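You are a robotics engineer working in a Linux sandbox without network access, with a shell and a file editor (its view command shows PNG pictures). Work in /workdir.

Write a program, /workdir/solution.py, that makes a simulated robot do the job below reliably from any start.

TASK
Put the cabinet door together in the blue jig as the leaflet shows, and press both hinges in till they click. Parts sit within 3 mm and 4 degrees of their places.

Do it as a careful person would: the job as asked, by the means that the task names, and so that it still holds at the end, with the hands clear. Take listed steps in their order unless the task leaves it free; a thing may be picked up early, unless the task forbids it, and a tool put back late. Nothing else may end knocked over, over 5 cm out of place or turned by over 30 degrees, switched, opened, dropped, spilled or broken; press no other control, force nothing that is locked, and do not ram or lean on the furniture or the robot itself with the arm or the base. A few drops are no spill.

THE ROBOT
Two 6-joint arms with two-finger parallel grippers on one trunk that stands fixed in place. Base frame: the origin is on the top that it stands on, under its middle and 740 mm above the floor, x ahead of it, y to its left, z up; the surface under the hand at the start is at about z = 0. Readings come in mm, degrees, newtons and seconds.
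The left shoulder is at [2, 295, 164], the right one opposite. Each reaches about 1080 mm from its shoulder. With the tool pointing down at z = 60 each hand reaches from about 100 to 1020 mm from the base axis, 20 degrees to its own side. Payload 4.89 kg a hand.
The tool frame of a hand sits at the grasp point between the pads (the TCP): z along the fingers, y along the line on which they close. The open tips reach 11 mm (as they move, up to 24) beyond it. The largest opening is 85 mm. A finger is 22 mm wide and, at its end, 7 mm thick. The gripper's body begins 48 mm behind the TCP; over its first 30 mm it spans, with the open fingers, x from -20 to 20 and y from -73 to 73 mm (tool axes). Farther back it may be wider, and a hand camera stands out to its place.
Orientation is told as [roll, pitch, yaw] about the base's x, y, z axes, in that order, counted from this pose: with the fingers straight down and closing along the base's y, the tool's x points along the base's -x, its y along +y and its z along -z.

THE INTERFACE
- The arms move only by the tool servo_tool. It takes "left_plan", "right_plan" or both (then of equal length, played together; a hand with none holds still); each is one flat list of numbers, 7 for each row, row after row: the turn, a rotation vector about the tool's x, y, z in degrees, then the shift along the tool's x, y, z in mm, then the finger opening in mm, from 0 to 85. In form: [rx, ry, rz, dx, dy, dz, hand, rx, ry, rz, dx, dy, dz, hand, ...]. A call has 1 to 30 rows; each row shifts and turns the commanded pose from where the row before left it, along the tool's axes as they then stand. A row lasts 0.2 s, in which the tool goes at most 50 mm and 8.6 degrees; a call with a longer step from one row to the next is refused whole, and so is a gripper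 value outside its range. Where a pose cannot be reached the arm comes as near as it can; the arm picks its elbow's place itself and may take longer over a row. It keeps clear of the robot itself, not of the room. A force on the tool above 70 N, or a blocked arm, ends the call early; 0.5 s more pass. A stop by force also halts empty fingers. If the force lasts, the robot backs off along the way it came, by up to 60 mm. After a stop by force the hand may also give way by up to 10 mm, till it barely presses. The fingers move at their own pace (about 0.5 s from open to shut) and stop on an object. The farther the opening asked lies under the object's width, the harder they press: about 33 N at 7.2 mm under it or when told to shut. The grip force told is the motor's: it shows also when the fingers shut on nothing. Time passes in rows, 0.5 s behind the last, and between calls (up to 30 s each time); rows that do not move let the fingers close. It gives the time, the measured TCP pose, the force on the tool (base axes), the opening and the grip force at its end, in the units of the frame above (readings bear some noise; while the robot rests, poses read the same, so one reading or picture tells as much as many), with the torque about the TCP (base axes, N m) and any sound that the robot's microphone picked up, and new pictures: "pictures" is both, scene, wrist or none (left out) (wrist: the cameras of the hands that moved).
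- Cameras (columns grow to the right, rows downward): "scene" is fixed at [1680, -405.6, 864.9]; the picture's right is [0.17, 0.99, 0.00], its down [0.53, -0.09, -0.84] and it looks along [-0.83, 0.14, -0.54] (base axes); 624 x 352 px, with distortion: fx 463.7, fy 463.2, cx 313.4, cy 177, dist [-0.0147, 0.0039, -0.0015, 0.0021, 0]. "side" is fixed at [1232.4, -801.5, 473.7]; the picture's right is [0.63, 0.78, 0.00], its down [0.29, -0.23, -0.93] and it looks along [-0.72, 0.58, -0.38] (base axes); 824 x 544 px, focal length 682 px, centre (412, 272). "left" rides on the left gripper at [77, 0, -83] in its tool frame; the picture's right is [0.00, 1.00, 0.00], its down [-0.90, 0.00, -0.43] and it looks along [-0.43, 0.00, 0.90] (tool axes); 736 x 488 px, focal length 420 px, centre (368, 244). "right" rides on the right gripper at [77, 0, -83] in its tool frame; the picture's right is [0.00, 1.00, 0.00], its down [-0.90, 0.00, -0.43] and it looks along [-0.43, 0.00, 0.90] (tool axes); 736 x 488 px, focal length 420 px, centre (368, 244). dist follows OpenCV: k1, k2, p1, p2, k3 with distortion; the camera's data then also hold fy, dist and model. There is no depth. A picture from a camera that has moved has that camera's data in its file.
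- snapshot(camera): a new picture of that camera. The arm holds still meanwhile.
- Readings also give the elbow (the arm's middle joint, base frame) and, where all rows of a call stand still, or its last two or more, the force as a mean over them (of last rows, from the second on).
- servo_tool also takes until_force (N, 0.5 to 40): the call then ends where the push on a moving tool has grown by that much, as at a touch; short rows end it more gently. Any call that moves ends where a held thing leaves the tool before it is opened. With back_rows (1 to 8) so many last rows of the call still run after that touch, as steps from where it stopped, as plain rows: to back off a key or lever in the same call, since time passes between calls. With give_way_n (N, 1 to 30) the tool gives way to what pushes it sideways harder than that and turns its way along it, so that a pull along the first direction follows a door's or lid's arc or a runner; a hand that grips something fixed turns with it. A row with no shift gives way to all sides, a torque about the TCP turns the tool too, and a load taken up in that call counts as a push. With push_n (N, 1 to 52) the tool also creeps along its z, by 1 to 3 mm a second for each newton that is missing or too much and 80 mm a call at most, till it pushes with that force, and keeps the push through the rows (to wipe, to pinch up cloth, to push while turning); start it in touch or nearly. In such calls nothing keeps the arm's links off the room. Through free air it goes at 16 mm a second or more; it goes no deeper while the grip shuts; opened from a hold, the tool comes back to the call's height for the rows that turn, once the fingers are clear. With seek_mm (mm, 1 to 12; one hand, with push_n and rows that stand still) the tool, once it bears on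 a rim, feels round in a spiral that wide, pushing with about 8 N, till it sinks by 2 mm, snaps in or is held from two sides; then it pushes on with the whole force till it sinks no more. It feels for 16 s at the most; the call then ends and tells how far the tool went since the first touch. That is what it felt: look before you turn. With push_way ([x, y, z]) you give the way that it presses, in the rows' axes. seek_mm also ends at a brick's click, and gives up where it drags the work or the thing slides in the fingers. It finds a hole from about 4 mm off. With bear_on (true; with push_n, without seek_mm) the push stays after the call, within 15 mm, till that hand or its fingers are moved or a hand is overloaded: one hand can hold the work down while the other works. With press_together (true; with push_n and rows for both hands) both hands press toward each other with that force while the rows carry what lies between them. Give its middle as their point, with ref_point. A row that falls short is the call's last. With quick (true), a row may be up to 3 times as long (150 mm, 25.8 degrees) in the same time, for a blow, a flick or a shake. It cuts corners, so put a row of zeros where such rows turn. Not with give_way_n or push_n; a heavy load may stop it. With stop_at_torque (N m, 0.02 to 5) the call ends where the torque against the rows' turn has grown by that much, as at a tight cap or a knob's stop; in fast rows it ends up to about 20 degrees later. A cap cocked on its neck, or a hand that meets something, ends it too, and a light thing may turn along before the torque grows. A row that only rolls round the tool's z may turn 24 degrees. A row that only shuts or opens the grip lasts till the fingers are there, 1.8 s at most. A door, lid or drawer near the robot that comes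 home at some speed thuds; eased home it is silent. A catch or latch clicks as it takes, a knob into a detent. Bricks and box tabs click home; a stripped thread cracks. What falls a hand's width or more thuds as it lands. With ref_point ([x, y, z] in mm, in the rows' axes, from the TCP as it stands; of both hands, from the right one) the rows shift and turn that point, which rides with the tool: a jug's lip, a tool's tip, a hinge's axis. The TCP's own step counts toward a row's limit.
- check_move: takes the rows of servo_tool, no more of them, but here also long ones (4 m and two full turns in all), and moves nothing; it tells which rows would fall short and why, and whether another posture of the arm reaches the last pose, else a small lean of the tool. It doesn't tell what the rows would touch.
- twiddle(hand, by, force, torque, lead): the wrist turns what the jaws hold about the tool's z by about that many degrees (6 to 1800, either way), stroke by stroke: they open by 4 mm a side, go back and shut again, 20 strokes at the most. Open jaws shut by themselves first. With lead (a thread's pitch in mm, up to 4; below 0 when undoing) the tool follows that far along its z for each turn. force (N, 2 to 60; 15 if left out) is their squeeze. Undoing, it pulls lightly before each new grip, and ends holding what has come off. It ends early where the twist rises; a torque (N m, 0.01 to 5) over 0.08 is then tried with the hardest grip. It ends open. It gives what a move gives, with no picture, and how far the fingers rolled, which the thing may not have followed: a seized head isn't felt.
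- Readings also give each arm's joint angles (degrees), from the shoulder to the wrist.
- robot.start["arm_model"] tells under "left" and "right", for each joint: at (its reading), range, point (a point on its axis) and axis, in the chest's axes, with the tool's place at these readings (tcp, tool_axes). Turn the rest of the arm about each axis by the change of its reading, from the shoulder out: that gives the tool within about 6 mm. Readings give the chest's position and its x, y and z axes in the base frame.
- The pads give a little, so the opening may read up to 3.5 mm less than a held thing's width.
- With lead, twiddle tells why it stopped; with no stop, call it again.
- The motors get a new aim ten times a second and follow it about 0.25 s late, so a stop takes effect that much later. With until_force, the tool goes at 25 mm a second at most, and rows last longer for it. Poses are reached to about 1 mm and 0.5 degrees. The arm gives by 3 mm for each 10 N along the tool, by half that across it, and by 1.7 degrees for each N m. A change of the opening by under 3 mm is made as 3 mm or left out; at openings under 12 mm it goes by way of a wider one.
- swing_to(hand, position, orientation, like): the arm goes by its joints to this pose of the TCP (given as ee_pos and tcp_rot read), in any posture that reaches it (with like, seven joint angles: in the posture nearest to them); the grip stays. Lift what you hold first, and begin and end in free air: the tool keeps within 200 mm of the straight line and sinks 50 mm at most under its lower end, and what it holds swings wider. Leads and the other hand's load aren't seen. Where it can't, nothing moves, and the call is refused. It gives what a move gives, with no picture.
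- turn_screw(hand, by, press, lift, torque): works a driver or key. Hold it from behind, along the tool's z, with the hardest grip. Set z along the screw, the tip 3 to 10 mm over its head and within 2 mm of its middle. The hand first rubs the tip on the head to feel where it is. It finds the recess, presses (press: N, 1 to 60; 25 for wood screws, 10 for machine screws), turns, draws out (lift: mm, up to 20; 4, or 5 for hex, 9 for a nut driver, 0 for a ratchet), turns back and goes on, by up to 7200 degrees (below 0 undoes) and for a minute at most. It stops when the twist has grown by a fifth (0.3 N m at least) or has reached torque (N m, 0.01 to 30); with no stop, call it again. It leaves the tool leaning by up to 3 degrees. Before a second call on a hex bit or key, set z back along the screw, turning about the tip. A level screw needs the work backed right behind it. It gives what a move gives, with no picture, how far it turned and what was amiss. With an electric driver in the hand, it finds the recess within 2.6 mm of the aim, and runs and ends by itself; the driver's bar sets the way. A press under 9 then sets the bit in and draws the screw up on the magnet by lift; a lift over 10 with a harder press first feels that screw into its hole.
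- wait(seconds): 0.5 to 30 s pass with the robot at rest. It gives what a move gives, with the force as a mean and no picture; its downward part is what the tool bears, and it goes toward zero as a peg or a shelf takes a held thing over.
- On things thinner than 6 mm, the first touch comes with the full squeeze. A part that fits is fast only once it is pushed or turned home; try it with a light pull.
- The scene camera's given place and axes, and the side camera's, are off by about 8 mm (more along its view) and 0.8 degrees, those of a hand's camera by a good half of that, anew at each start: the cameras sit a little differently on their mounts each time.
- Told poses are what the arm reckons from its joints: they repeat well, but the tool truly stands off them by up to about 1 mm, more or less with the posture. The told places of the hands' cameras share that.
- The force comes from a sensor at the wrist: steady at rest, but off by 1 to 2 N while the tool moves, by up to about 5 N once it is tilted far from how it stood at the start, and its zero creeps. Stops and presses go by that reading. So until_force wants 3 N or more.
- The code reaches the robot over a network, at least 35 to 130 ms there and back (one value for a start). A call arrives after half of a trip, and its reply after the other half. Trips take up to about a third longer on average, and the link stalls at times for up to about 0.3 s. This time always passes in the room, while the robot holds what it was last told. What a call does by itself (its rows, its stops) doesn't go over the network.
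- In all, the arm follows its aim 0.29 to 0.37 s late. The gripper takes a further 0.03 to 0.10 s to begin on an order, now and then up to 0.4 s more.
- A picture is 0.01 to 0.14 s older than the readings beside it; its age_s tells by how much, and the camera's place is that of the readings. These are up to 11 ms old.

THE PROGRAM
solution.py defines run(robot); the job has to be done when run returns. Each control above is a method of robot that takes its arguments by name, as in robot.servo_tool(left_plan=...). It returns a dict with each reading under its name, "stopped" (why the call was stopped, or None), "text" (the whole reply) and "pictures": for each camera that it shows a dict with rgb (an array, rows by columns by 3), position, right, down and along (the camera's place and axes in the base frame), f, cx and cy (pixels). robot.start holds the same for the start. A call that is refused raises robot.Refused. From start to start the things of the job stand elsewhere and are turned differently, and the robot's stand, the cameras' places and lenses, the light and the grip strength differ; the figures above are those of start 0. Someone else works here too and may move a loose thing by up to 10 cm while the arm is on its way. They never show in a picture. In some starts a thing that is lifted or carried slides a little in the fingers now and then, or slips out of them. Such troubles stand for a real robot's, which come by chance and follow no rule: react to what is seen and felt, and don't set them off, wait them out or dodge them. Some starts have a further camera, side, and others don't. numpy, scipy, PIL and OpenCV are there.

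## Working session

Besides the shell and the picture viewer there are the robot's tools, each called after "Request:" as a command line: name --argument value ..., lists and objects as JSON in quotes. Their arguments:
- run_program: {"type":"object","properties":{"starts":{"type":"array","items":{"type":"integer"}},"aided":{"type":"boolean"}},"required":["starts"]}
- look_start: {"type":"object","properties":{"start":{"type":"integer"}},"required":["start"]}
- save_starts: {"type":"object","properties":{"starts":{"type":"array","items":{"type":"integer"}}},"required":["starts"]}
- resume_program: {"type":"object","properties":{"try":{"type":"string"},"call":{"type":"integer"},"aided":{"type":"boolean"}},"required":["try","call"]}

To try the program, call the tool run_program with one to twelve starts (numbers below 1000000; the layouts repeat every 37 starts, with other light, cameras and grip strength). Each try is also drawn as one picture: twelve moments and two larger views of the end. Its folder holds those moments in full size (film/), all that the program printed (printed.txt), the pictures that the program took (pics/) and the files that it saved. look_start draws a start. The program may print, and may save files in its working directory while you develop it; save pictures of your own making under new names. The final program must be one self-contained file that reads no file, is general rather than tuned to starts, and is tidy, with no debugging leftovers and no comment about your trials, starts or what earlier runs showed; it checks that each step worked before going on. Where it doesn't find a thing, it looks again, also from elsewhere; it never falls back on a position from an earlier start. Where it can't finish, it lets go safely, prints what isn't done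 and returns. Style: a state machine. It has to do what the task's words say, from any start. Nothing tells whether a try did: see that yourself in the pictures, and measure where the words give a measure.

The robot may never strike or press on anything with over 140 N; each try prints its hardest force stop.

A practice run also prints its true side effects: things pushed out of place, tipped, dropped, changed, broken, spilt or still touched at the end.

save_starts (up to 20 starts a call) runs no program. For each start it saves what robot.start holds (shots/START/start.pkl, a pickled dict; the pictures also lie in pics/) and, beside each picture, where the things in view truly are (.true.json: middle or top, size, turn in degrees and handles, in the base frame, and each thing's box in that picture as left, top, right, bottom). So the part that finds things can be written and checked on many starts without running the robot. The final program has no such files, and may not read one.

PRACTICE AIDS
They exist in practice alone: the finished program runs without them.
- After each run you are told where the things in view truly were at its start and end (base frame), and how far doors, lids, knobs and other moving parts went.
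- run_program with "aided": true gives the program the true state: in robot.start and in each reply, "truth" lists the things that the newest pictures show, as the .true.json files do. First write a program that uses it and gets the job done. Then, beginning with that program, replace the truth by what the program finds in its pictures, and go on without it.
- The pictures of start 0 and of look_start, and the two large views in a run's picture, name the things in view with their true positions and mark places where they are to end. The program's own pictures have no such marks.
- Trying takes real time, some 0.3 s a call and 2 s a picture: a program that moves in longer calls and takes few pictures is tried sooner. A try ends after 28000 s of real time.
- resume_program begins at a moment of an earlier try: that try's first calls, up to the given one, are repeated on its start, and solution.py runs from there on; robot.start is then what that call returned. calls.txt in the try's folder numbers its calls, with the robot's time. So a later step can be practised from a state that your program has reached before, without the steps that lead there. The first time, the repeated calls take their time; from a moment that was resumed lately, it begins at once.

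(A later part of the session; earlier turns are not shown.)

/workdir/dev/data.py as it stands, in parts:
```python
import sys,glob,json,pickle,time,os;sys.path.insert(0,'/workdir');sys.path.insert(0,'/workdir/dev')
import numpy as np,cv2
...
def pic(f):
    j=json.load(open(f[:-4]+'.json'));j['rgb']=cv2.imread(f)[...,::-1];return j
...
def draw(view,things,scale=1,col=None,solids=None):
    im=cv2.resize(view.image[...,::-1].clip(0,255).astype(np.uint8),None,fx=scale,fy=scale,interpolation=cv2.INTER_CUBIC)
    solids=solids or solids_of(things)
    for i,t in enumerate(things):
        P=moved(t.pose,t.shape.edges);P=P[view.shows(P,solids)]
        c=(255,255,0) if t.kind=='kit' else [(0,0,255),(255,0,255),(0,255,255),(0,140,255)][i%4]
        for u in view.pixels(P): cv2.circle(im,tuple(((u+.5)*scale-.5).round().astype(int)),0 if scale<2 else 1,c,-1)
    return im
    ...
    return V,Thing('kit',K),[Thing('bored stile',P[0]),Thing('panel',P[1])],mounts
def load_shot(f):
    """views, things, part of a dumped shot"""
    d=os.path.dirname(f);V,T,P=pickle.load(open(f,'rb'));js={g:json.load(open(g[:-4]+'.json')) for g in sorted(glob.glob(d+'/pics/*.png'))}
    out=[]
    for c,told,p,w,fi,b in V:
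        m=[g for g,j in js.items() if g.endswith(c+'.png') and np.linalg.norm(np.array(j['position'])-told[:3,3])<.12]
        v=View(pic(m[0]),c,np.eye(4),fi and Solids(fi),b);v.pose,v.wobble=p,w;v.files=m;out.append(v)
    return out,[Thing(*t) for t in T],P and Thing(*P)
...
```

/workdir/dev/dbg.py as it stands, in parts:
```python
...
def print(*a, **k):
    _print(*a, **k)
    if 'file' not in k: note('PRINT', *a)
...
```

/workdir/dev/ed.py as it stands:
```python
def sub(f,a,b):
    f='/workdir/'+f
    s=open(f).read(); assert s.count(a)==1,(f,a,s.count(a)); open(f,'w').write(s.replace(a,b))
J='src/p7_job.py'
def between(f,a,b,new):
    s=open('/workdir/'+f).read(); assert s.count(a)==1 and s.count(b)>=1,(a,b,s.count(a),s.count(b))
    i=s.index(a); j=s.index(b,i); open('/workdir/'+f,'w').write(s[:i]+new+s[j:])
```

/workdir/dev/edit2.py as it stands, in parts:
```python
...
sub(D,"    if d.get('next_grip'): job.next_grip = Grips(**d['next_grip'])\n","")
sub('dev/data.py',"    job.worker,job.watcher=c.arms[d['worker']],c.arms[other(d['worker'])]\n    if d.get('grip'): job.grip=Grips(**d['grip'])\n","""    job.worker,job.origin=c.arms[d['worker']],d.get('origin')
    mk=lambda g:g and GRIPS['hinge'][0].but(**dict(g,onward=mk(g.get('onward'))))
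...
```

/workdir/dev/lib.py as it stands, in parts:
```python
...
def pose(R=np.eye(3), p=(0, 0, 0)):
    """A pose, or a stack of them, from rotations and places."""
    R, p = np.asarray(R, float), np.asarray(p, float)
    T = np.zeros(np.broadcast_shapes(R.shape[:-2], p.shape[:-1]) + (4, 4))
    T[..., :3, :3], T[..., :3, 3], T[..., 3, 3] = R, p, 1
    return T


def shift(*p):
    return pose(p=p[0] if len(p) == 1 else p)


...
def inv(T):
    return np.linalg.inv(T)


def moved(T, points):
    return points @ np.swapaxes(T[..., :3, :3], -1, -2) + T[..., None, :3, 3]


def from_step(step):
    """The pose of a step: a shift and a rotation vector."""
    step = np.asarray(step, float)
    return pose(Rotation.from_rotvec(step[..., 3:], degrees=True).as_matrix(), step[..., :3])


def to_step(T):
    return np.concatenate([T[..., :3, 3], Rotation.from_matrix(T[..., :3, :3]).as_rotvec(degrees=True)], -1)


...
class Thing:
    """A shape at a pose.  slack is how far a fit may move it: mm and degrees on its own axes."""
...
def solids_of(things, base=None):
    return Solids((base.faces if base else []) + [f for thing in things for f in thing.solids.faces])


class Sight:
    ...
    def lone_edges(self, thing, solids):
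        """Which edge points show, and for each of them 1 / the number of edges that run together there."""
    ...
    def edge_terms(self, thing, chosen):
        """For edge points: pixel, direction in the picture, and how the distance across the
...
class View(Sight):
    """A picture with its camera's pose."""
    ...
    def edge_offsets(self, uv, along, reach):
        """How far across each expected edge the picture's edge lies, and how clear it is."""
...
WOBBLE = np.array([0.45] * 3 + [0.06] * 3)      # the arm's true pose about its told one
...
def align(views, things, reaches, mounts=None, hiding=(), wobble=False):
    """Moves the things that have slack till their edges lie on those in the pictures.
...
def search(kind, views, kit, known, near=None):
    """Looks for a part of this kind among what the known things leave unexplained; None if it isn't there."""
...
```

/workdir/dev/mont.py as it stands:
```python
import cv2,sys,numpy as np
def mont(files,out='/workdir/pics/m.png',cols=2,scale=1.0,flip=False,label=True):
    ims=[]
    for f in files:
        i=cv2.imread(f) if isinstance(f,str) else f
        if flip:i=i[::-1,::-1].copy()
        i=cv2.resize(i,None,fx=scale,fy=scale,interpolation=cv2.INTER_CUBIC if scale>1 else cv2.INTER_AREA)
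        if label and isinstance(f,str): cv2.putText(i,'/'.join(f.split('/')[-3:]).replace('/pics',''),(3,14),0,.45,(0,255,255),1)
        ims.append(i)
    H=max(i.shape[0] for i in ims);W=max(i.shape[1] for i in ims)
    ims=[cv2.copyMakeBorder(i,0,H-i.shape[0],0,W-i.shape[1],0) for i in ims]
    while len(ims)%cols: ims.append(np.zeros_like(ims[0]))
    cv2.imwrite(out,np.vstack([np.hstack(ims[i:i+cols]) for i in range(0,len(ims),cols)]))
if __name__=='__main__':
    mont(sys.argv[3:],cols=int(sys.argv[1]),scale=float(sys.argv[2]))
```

```bash
cd /workdir/dev; cat > t4.py <<'E'
from data import *
import re
run=sys.argv[1]
files=sorted(glob.glob(f'/workdir/runs/{run}/d*.pkl'))[:24]
files=[f for f in files if 'there' not in f]
recs=[];seen=set()
for f in files:
    V,T,P=load_shot(f)
    for v in V:
        key=tuple(v.told[:3,3].round(0))
        if key in seen: continue
        seen.add(key); recs.append((v,T))
d=pickle.load(open(sorted(glob.glob(f'/workdir/runs/{run}/s*_choose.pkl'))[0],'rb'))
mounts=dict(d['mounts']);kit=Thing('kit',d['kit'])
print(len(recs),'views',[to_step(m) for m in mounts.values()])
def solve(extra):
    K0=d['kit'];cams=['left','right']
    ex=np.array([1e-5]*4)
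    for i in extra: ex[i]=[5,8,8,5][i]
    slack=np.r_[[30,30,2,.1,.1,3],np.tile(np.r_[4,4,12,.5,.5,.5,ex],2),np.tile(WOBBLE,len(recs))]
    st=np.zeros(len(slack))
    for c in range(2): st[6+10*c:12+10*c]=to_step(mounts[cams[c]])
    lens0={id(v):getattr(v,'lens0',v.lens.copy()) for v,_ in recs}
    for v,_ in recs: v.lens0=lens0[id(v)]
    sh=None
    for it,reach in enumerate([4,4,3,3,3,2,2,2,2,2,2,2]):
        kit.pose=K0@from_step(st[:6])
        for k,(v,T) in enumerate(recs):
            c=cams.index(v.camera);m=st[6+10*c:16+10*c]
            v.pose=v.told@from_step(m[:6])@from_step(st[26+6*k:32+6*k]);v.lens=v.lens0*[1+m[6]/100,1,1]+[0,m[7],m[8]]
        if sh is None: sh=[v.lone_edges(kit,solids_of([kit]+T[1:])) for v,T in recs]
        N,p=np.diag(slack**-2.),-st/slack**2;res=[];ws=[]
        for k,(v,T) in enumerate(recs):
            shown,lone=sh[k]
            if len(lone)<3: continue
            c=cams.index(v.camera);m=st[6+10*c:16+10*c]
            uv,al,fa,bt,bc=v.edge_terms(kit,shown);ac=np.c_[-al[:,1],al[:,0]]
            r=uv-v.lens[1:];r2=(r**2).sum(1)/v.lens[0]**2
            uv=uv+r*r2[:,None]*m[9]/100
            off,cl=v.edge_offsets(uv,al,reach)
            w=.15*cl*fa*lone**2/(1+(off/(.3*reach))**2)
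            J=np.c_[bt,bc,(r*ac).sum(1)/100,ac,(r*ac).sum(1)*r2/100,bc]
            ix=np.r_[0:6,6+10*c:16+10*c,26+6*k:32+6*k]
            N[np.ix_(ix,ix)]+=J.T@(J*w[:,None]);p[ix]+=J.T@(w*off);res.append(off);ws.append(w)
        st=st+np.linalg.solve(N,p)*1.4
    res,ws=np.concatenate(res),np.concatenate(ws);sd=np.sqrt(np.diag(np.linalg.inv(N)))
    W=st[26:].reshape(-1,6)
    print(extra,'rms %.3f wsum %.0f'%(np.sqrt(ws@res**2/ws.sum()),ws.sum()),'kit',st[:6],'wob',W.std(0))
    for c in range(2): print('    ',cams[c],st[6+10*c:16+10*c],'sd',sd[[8+10*c,12+10*c]])
for e in ([],[0],[0,3],[0,1,2,3]): solve(e)
E
for s in 8 3 26 1; do (OMP_NUM_THREADS=1 python t4.py 022_start$s > /tmp/t4_$s.txt 2>&1 &) ; done; sleep 100; tail -n 20 /tmp/t4_*.txt; nproc
```

```text
==> /tmp/t4_1.txt <==
46 views [array([-1.08, -2.05,  0.06, -0.21, -0.12, -0.29]), array([ 4.2 ,  2.55, -3.04,  0.15, -0.09, -0.18])]
[] rms 0.385 wsum 1391 kit [ 0.41 -0.08 -0.27 -0.04 -0.05 -0.05] wob [0.2  0.19 0.11 0.02 0.02 0.01]
     left [-0.8  -2.12  0.17 -0.24 -0.12 -0.22 -0.    0.   -0.    0.  ] sd [0.22 0.  ]
     right [ 3.91  2.61 -2.79  0.16  0.01 -0.09 -0.    0.   -0.   -0.  ] sd [0.19 0.  ]
[0] rms 0.385 wsum 1392 kit [ 0.4  -0.08 -0.22 -0.04 -0.05 -0.05] wob [0.2  0.19 0.1  0.02 0.02 0.01]
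     left [-0.84 -2.17  0.5  -0.25 -0.12 -0.22 -0.13 -0.   -0.    0.  ] sd [0.45 0.14]
     right [ 3.96  2.58 -2.32  0.15 -0.   -0.09 -0.2   0.   -0.   -0.  ] sd [0.33 0.11]
[0, 3] rms 0.383 wsum 1395 kit [ 0.39 -0.09 -0.24 -0.04 -0.05 -0.05] wob [0.2  0.19 0.11 0.02 0.02 0.01]
     left [-0.81 -2.17  0.37 -0.25 -0.12 -0.22 -0.16 -0.   -0.    0.2 ] sd [0.47 0.15]
     right [ 3.97  2.55 -2.28  0.15 -0.   -0.09 -0.12  0.   -0.   -0.21] sd [0.33 0.12]
[0, 1, 2, 3] rms 0.383 wsum 1398 kit [ 0.37 -0.1  -0.23 -0.04 -0.04 -0.05] wob [0.19 0.18 0.11 0.02 0.02 0.01]
     left [-0.85 -2.26  0.58 -0.04 -0.13 -0.21 -0.24 -0.07 -1.79  0.31] sd [0.47 0.15]
     right [ 3.99  2.53 -2.28  0.16  0.01 -0.09 -0.12  0.18 -0.19 -0.21] sd [0.33 0.12]

==> /tmp/t4_26.txt <==
83 views [array([-2.2 , -4.02,  8.99, -0.26,  0.51, -0.15]), array([ 2.72, -2.34,  7.93, -0.29, -0.26,  0.04])]
[] rms 0.374 wsum 3030 kit [ 0.02  0.07 -1.02 -0.1  -0.03 -0.04] wob [0.16 0.15 0.11 0.01 0.02 0.01]
     left [-2.12 -4.37  9.91 -0.35  0.5  -0.1  -0.   -0.   -0.   -0.  ] sd [0.17 0.  ]
     right [ 2.44 -3.11  8.78 -0.38 -0.22  0.12 -0.    0.   -0.   -0.  ] sd [0.16 0.  ]
[0] rms 0.374 wsum 3032 kit [ 0.02  0.07 -0.95 -0.1  -0.04 -0.04] wob [0.14 0.16 0.1  0.01 0.02 0.01]
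     left [-2.2  -4.44 10.53 -0.36  0.51 -0.1  -0.23 -0.   -0.    0.  ] sd [0.34 0.11]
     right [ 2.45 -3.17  9.3  -0.39 -0.21  0.11 -0.19  0.   -0.   -0.  ] sd [0.28 0.08]
[0, 3] rms 0.373 wsum 3037 kit [ 0.02  0.07 -0.95 -0.1  -0.03 -0.04] wob [0.14 0.16 0.11 0.01 0.02 0.01]
     left [-2.19 -4.44 10.5  -0.36  0.51 -0.1  -0.23 -0.   -0.    0.03] sd [0.36 0.11]
     right [ 2.43 -3.18  9.35 -0.39 -0.21  0.12 -0.16  0.   -0.   -0.12] sd [0.29 0.09]
[0, 1, 2, 3] rms 0.373 wsum 3038 kit [ 0.02  0.08 -0.95 -0.09 -0.03 -0.04] wob [0.14 0.16 0.1  0.01 0.02 0.01]
     left [-2.29 -4.5  10.61 -0.29  0.47 -0.1  -0.27 -0.52 -0.61  0.1 ] sd [0.36 0.11]
     right [ 2.52 -3.25  9.46 -0.34 -0.17  0.12 -0.18  0.48 -0.54 -0.11] sd [0.29 0.09]

==> /tmp/t4_3.txt <==
46 views [array([-3.71,  2.29, -6.66, -0.12, -0.1 ,  0.03]), array([ 0.82,  2.13, 11.26,  0.29, -0.31, -0.06])]
[] rms 0.355 wsum 1439 kit [-0.01 -0.07 -0.87 -0.05 -0.04 -0.01] wob [0.09 0.12 0.11 0.01 0.01 0.01]
     left [-3.43  2.4  -6.17 -0.11 -0.14  0.01  0.    0.   -0.    0.  ] sd [0.23 0.  ]
     right [ 0.11  1.92 12.    0.25 -0.2  -0.03 -0.    0.   -0.   -0.  ] sd [0.19 0.  ]
[0] rms 0.355 wsum 1440 kit [-0.   -0.06 -0.86 -0.05 -0.03 -0.01] wob [0.09 0.12 0.11 0.01 0.01 0.01]
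     left [-3.42  2.42 -6.27 -0.11 -0.14  0.01  0.03  0.   -0.    0.  ] sd [0.48 0.15]
     right [ 0.15  1.91 12.25  0.24 -0.21 -0.04 -0.11  0.   -0.   -0.  ] sd [0.3 0.1]
[0, 3] rms 0.353 wsum 1443 kit [-0.01 -0.06 -0.86 -0.05 -0.03 -0.01] wob [0.09 0.12 0.11 0.01 0.01 0.01]
     left [-3.42  2.42 -6.3  -0.11 -0.14  0.01  0.03  0.   -0.    0.04] sd [0.51 0.15]
     right [ 0.15  1.89 12.3   0.24 -0.21 -0.04 -0.07  0.   -0.   -0.16] sd [0.3  0.11]
[0, 1, 2, 3] rms 0.353 wsum 1443 kit [-0.01 -0.06 -0.86 -0.05 -0.03 -0.01] wob [0.09 0.12 0.12 0.01 0.01 0.01]
     left [-3.41  2.41 -6.25 -0.09 -0.13  0.01  0.01  0.13 -0.13  0.05] sd [0.55 0.15]
     right [ 0.19  1.88 12.34  0.24 -0.18 -0.03 -0.08  0.27  0.   -0.16] sd [0.31 0.11]

==> /tmp/t4_8.txt <==
50 views [array([-1.66,  3.41, -9.82, -0.22,  0.18,  0.15]), array([ -0.86,   4.23, -17.12,  -0.17,  -0.13,  -0.17])]
[] rms 0.389 wsum 1220 kit [ 0.14 -0.21 -0.1   0.05 -0.07  0.05] wob [0.15 0.17 0.11 0.02 0.02 0.01]
     left [ -1.71   3.86 -10.62  -0.16   0.21   0.08  -0.     0.     0.     0.  ] sd [0.24 0.  ]
     right [ -1.22   5.09 -16.67  -0.07  -0.03  -0.2   -0.     0.    -0.    -0.  ] sd [0.17 0.  ]
[0] rms 0.390 wsum 1219 kit [ 0.14 -0.19 -0.07  0.05 -0.07  0.05] wob [0.14 0.18 0.11 0.02 0.01 0.01]
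     left [ -1.72   3.87 -10.58  -0.16   0.21   0.08  -0.02   0.     0.     0.  ] sd [0.62 0.18]
     right [ -1.18   5.03 -16.12  -0.08  -0.04  -0.2   -0.22   0.    -0.    -0.  ] sd [0.37 0.13]
[0, 3] rms 0.389 wsum 1221 kit [ 0.14 -0.19 -0.07  0.05 -0.07  0.05] wob [0.14 0.17 0.1  0.02 0.01 0.01]
     left [ -1.71   3.88 -10.75  -0.16   0.21   0.08  -0.03   0.     0.     0.16] sd [0.66 0.18]
     right [ -1.19   5.02 -16.04  -0.08  -0.04  -0.2   -0.2    0.    -0.    -0.13] sd [0.39 0.13]
[0, 1, 2, 3] rms 0.389 wsum 1222 kit [ 0.14 -0.2  -0.06  0.05 -0.07  0.04] wob [0.14 0.18 0.11 0.02 0.01 0.01]
     left [ -1.72   3.88 -10.72  -0.16   0.21   0.08  -0.04   0.     0.06   0.15] sd [0.67 0.18]
     right [ -1.15   4.99 -16.01  -0.04  -0.01  -0.2   -0.2    0.29  -0.38  -0.12] sd [0.39 0.13]
2
```

```bash
cd /workdir/dev; cat > t3.py <<'E'
from data import *
ims=[]
for n in (20,21):
    V,T,P=load_shot(f'/workdir/runs/022_start8/d{n}_measure.pkl')
    oth=[t for t in T if t.kind!='panel']
    print(n,to_step(inv(T[0].pose)@P.pose))
    for v in V[1:]:
        print('  eye',moved(inv(T[0].pose),v.pose[None,:3,3]),v.wobble)
        ims.append(draw(v,oth+[P],1.4))
cv2.imwrite('/tmp/a.jpg',np.vstack([np.hstack(ims[:2]),np.hstack((ims+[ims[0]*0])[2:4])]))
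E
python t3.py
```

```text
20 [  0.05  18.26 288.59  -0.27  -0.61  -0.72]
  eye [[181.6  -72.34 340.16]] [ 0.05 -0.14 -0.08  0.02  0.   -0.  ]
21 [ -0.81  41.08 262.61  -0.17  -0.03  -0.14]
  eye [[181.52 -72.4  339.91]] [ 0.24 -0.25  0.04  0.03 -0.    0.  ]
  eye [[ 137.84 -135.56  291.78]] [ 0.2  -0.26 -0.34  0.05  0.02 -0.02]
```

View /tmp/a.jpg

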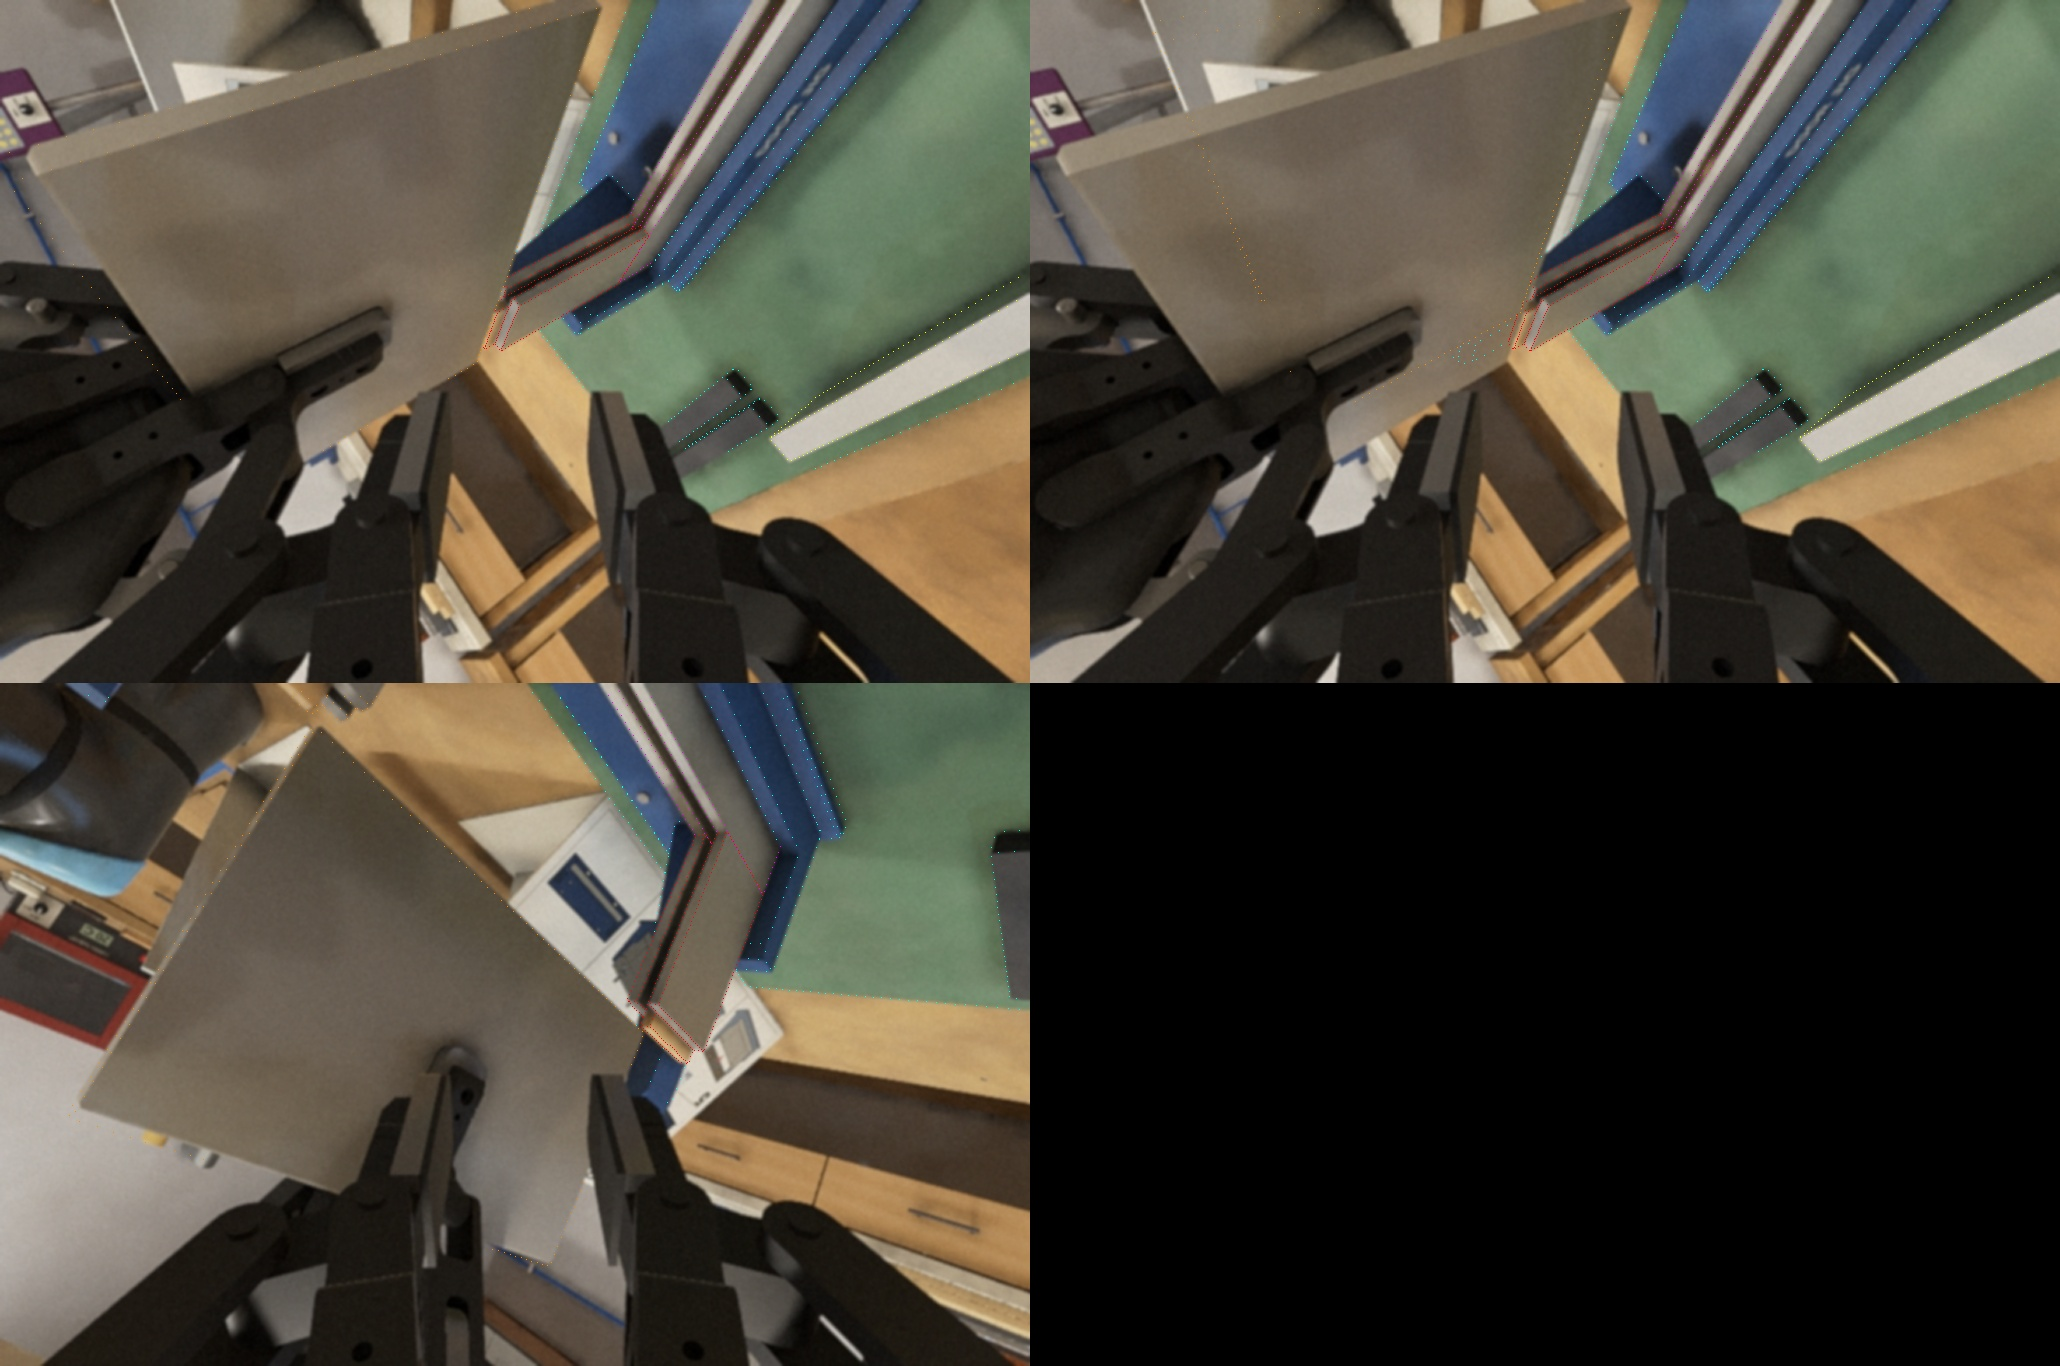

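```bash
cd /workdir/dev; python - <<'E'
from ed import *
sub('dev/data.py',"v=View(pic(m[0]),c,","ns=[int(re.search(r's(\\d+)_',os.path.basename(g))[1]) for g in glob.glob(d+'/s*.pkl') if os.path.getmtime(g)<=os.path.getmtime(f)]\n        m=sorted(m,key=lambda g:abs(os.path.getmtime(g)-os.path.getmtime(f))) if 0 else m\n        v=View(pic(m[which if len(m)>1 else 0]),c,")
sub('dev/data.py',"def load_shot(f):","def load_shot(f,which=0):")
sub('dev/data.py',"import sys,glob,","import re,sys,glob,")
E
ls -la --time-style=full-iso ../runs/022_start8/d2[01]* ../runs/022_start8/pics/22[3-9]* ../runs/022_start8/pics/23[0-6]*; for s in 0 1 3 6 8 13 23 26; do echo $s; grep -A8 "^choose panel" ../runs/022_start$s/printed.txt | grep "panel \[" | head -2;  grep -A30 "^choose panel" ../runs/022_start$s/printed.txt | grep measured | head -2; done
```

```text
-rw-r--r-- 1 agent agent 118385 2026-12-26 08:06:34.403364475 +0000 ../runs/022_start8/d20_measure.jpg
-rw-r--r-- 1 agent agent  15460 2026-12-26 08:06:34.406165087 +0000 ../runs/022_start8/d20_measure.pkl
-rw-r--r-- 1 agent agent 180050 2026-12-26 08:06:49.741521612 +0000 ../runs/022_start8/d21_measure.jpg
-rw-r--r-- 1 agent agent  22442 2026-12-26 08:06:49.743737735 +0000 ../runs/022_start8/d21_measure.pkl
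-rw-r--r-- 1 agent agent    200 1970-01-01 00:00:00.000000000 +0000 ../runs/022_start8/pics/236_left.json
-rw-r--r-- 1 agent agent 519859 1970-01-01 00:00:00.000000000 +0000 ../runs/022_start8/pics/236_left.png
0
choose panel [0.] [  0.  40. 133.]
   panel [294.6  39.3  73.6] x [-1.   -0.   -0.01] up [-0.01 -0.    1.  ] sup 0.80 345 cover 0.91
measured [-0.    0.84  0.15  0.42 -0.44  0.09] sup 0.91 135 kit 0.94 [0.81 0.87 0.71]
measured [ 0.4   0.2   0.11 -0.19  0.05  0.26] sup 0.94 264 kit 0.93 [0.91 0.91 0.7 ]
1
choose panel [0.] [  0.  40. 133.]
   panel [295.   39.5  73. ] x [-1.  0. -0.] up [-0.    0.01  1.  ] sup 0.73 281 cover 0.97
measured [ 1.49  0.74  1.29  0.12 -0.15  0.31] sup 0.94 153 kit 0.95 [0.93 0.95 0.93]
measured [-0.76  0.15 -0.24  0.16 -0.13  0.02] sup 0.91 345 kit 0.94 [0.93 0.94 0.88]
3
choose panel [0.] [  0.  40. 133.]
   panel [294.3  39.5  73.3] x [-1.  0. -0.] up [-0. -0.  1.] sup 0.68 306 cover 0.96
measured [-1.58  0.45  0.46  0.25 -0.02  0.15] sup 0.96 137 kit 0.95 [0.81 0.93 0.8 ]
measured [-0.1  -0.17  0.08 -0.15  0.01  0.01] sup 0.89 301 kit 0.95 [0.93 0.96 0.71]
6
choose panel [0.] [  0.  40. 133.]
   panel [294.3  40.3  72.8] x [-1.  0. -0.] up [-0. -0.  1.] sup 0.77 315 cover 0.97
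measured [ 0.05 -0.24  1.64 -0.25 -0.18 -0.12] sup 0.91 121 kit 0.95 [0.92 0.91 0.94]
measured [-0.78  0.51  0.39  0.46  0.17  0.32] sup 0.96 240 kit 0.93 [0.94 0.92 0.81]
8
choose panel [0.] [  0.  40. 133.]
   panel [295.1  40.4  74.2] x [ 1. -0.  0.] up [ 0. -0.  1.] sup 0.76 185 cover 0.94
measured [ 0.33 -0.06  5.28 -0.32 -0.49 -0.37] sup 0.87 135 kit 0.92 [0.88 0.92 1.  ]
measured [-0.77  0.31 -0.66 -0.01 -0.12  0.08] sup 0.78 260 kit 0.92 [0.89 0.9  0.64]
13
choose panel [0.] [  0.  40. 133.]
   panel [295.2  40.8  73. ] x [-1.  0.  0.] up [ 0. -0.  1.] sup 0.77 286 cover 0.96
measured [-2.41  0.25  1.19 -0.47  0.    0.29] sup 0.82 152 kit 0.95 [0.93 0.91 0.76]
measured [ 0.66 -0.34  0.07  0.24  0.09 -0.01] sup 0.88 289 kit 0.92 [0.95 0.93 0.7 ]
23
choose panel [0.] [  0.  40. 133.]
   panel [294.7  40.5  73.1] x [-1.  0. -0.] up [-0. -0.  1.] sup 0.78 338 cover 0.96
measured [-0.42  0.35  1.17 -0.13 -0.16  0.22] sup 0.97 151 kit 0.93 [0.9  0.91 0.64]
measured [ 0.69 -0.63  0.07 -0.23 -0.05 -0.24] sup 0.92 288 kit 0.92 [0.9  0.87 0.8 ]
26
choose panel [0.] [  0.  40. 133.]
   panel [294.5  39.5  72.6] x [-1.  0. -0.] up [-0.  0.  1.] sup 0.74 333 cover 0.94
measured [ -0.13  -0.34 -15.11  -0.19  -0.9    0.28] sup 0.93 166 kit 0.93 [0.8  0.78 0.7 ]
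measured [ 0.25 -0.15  0.22 -0.03 -0.08 -0.18] sup 0.86 311 kit 0.90 [0.87 0.85 0.69]ls: cannot access '../runs/022_start8/pics/22[3-9]*': No such file or directory
```

```bash
cd /workdir/dev; cat > t3.py <<'E'
from data import *
V,T,P=load_shot(f'/workdir/runs/022_start8/d21_measure.pkl',-1)
print([v.files for v in V])
oth=[t for t in T if t.kind!='panel'];K=T[0].pose
ims=[]
for dz in (0,-2,-4,-6):
    p=Thing('panel',P.pose@shift(0,0,dz),np.array([6,1.5,6,2,5,2.]))
    align(V,[p],[5,4,4,3,3,2,2],hiding=oth)
    print(dz,to_step(inv(K)@p.pose),p.support,p.seen)
    if dz in(0,-4): ims.append(np.hstack([draw(v,oth+[p],2)[a:a+700,b:b+1000] for v,a,b in zip(V[1:],(0,0),(0,0))]))
cv2.imwrite('/tmp/a.jpg',np.vstack(ims))
E
python t3.py
```

```text
[['/workdir/runs/022_start8/pics/268_right.png'], ['/workdir/runs/022_start8/pics/264_left.png', '/workdir/runs/022_start8/pics/269_left.png'], ['/workdir/runs/022_start8/pics/271_left.png']]
0 [ -0.83  41.08 262.7   -0.16   0.02  -0.14] 0.8011855318410143 294.68092269691266
-2 [ -1.14  41.89 261.04   0.42   0.41   0.02] 0.8705741344346429 307.4012163848628
-4 [ -1.2   42.16 260.6    0.69   0.53   0.02] 0.898634210751283 309.0139072697841
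-6 [ -0.8   40.91 258.1   -0.12   0.32  -0.26] 0.5543126021664346 313.33558215563016
```

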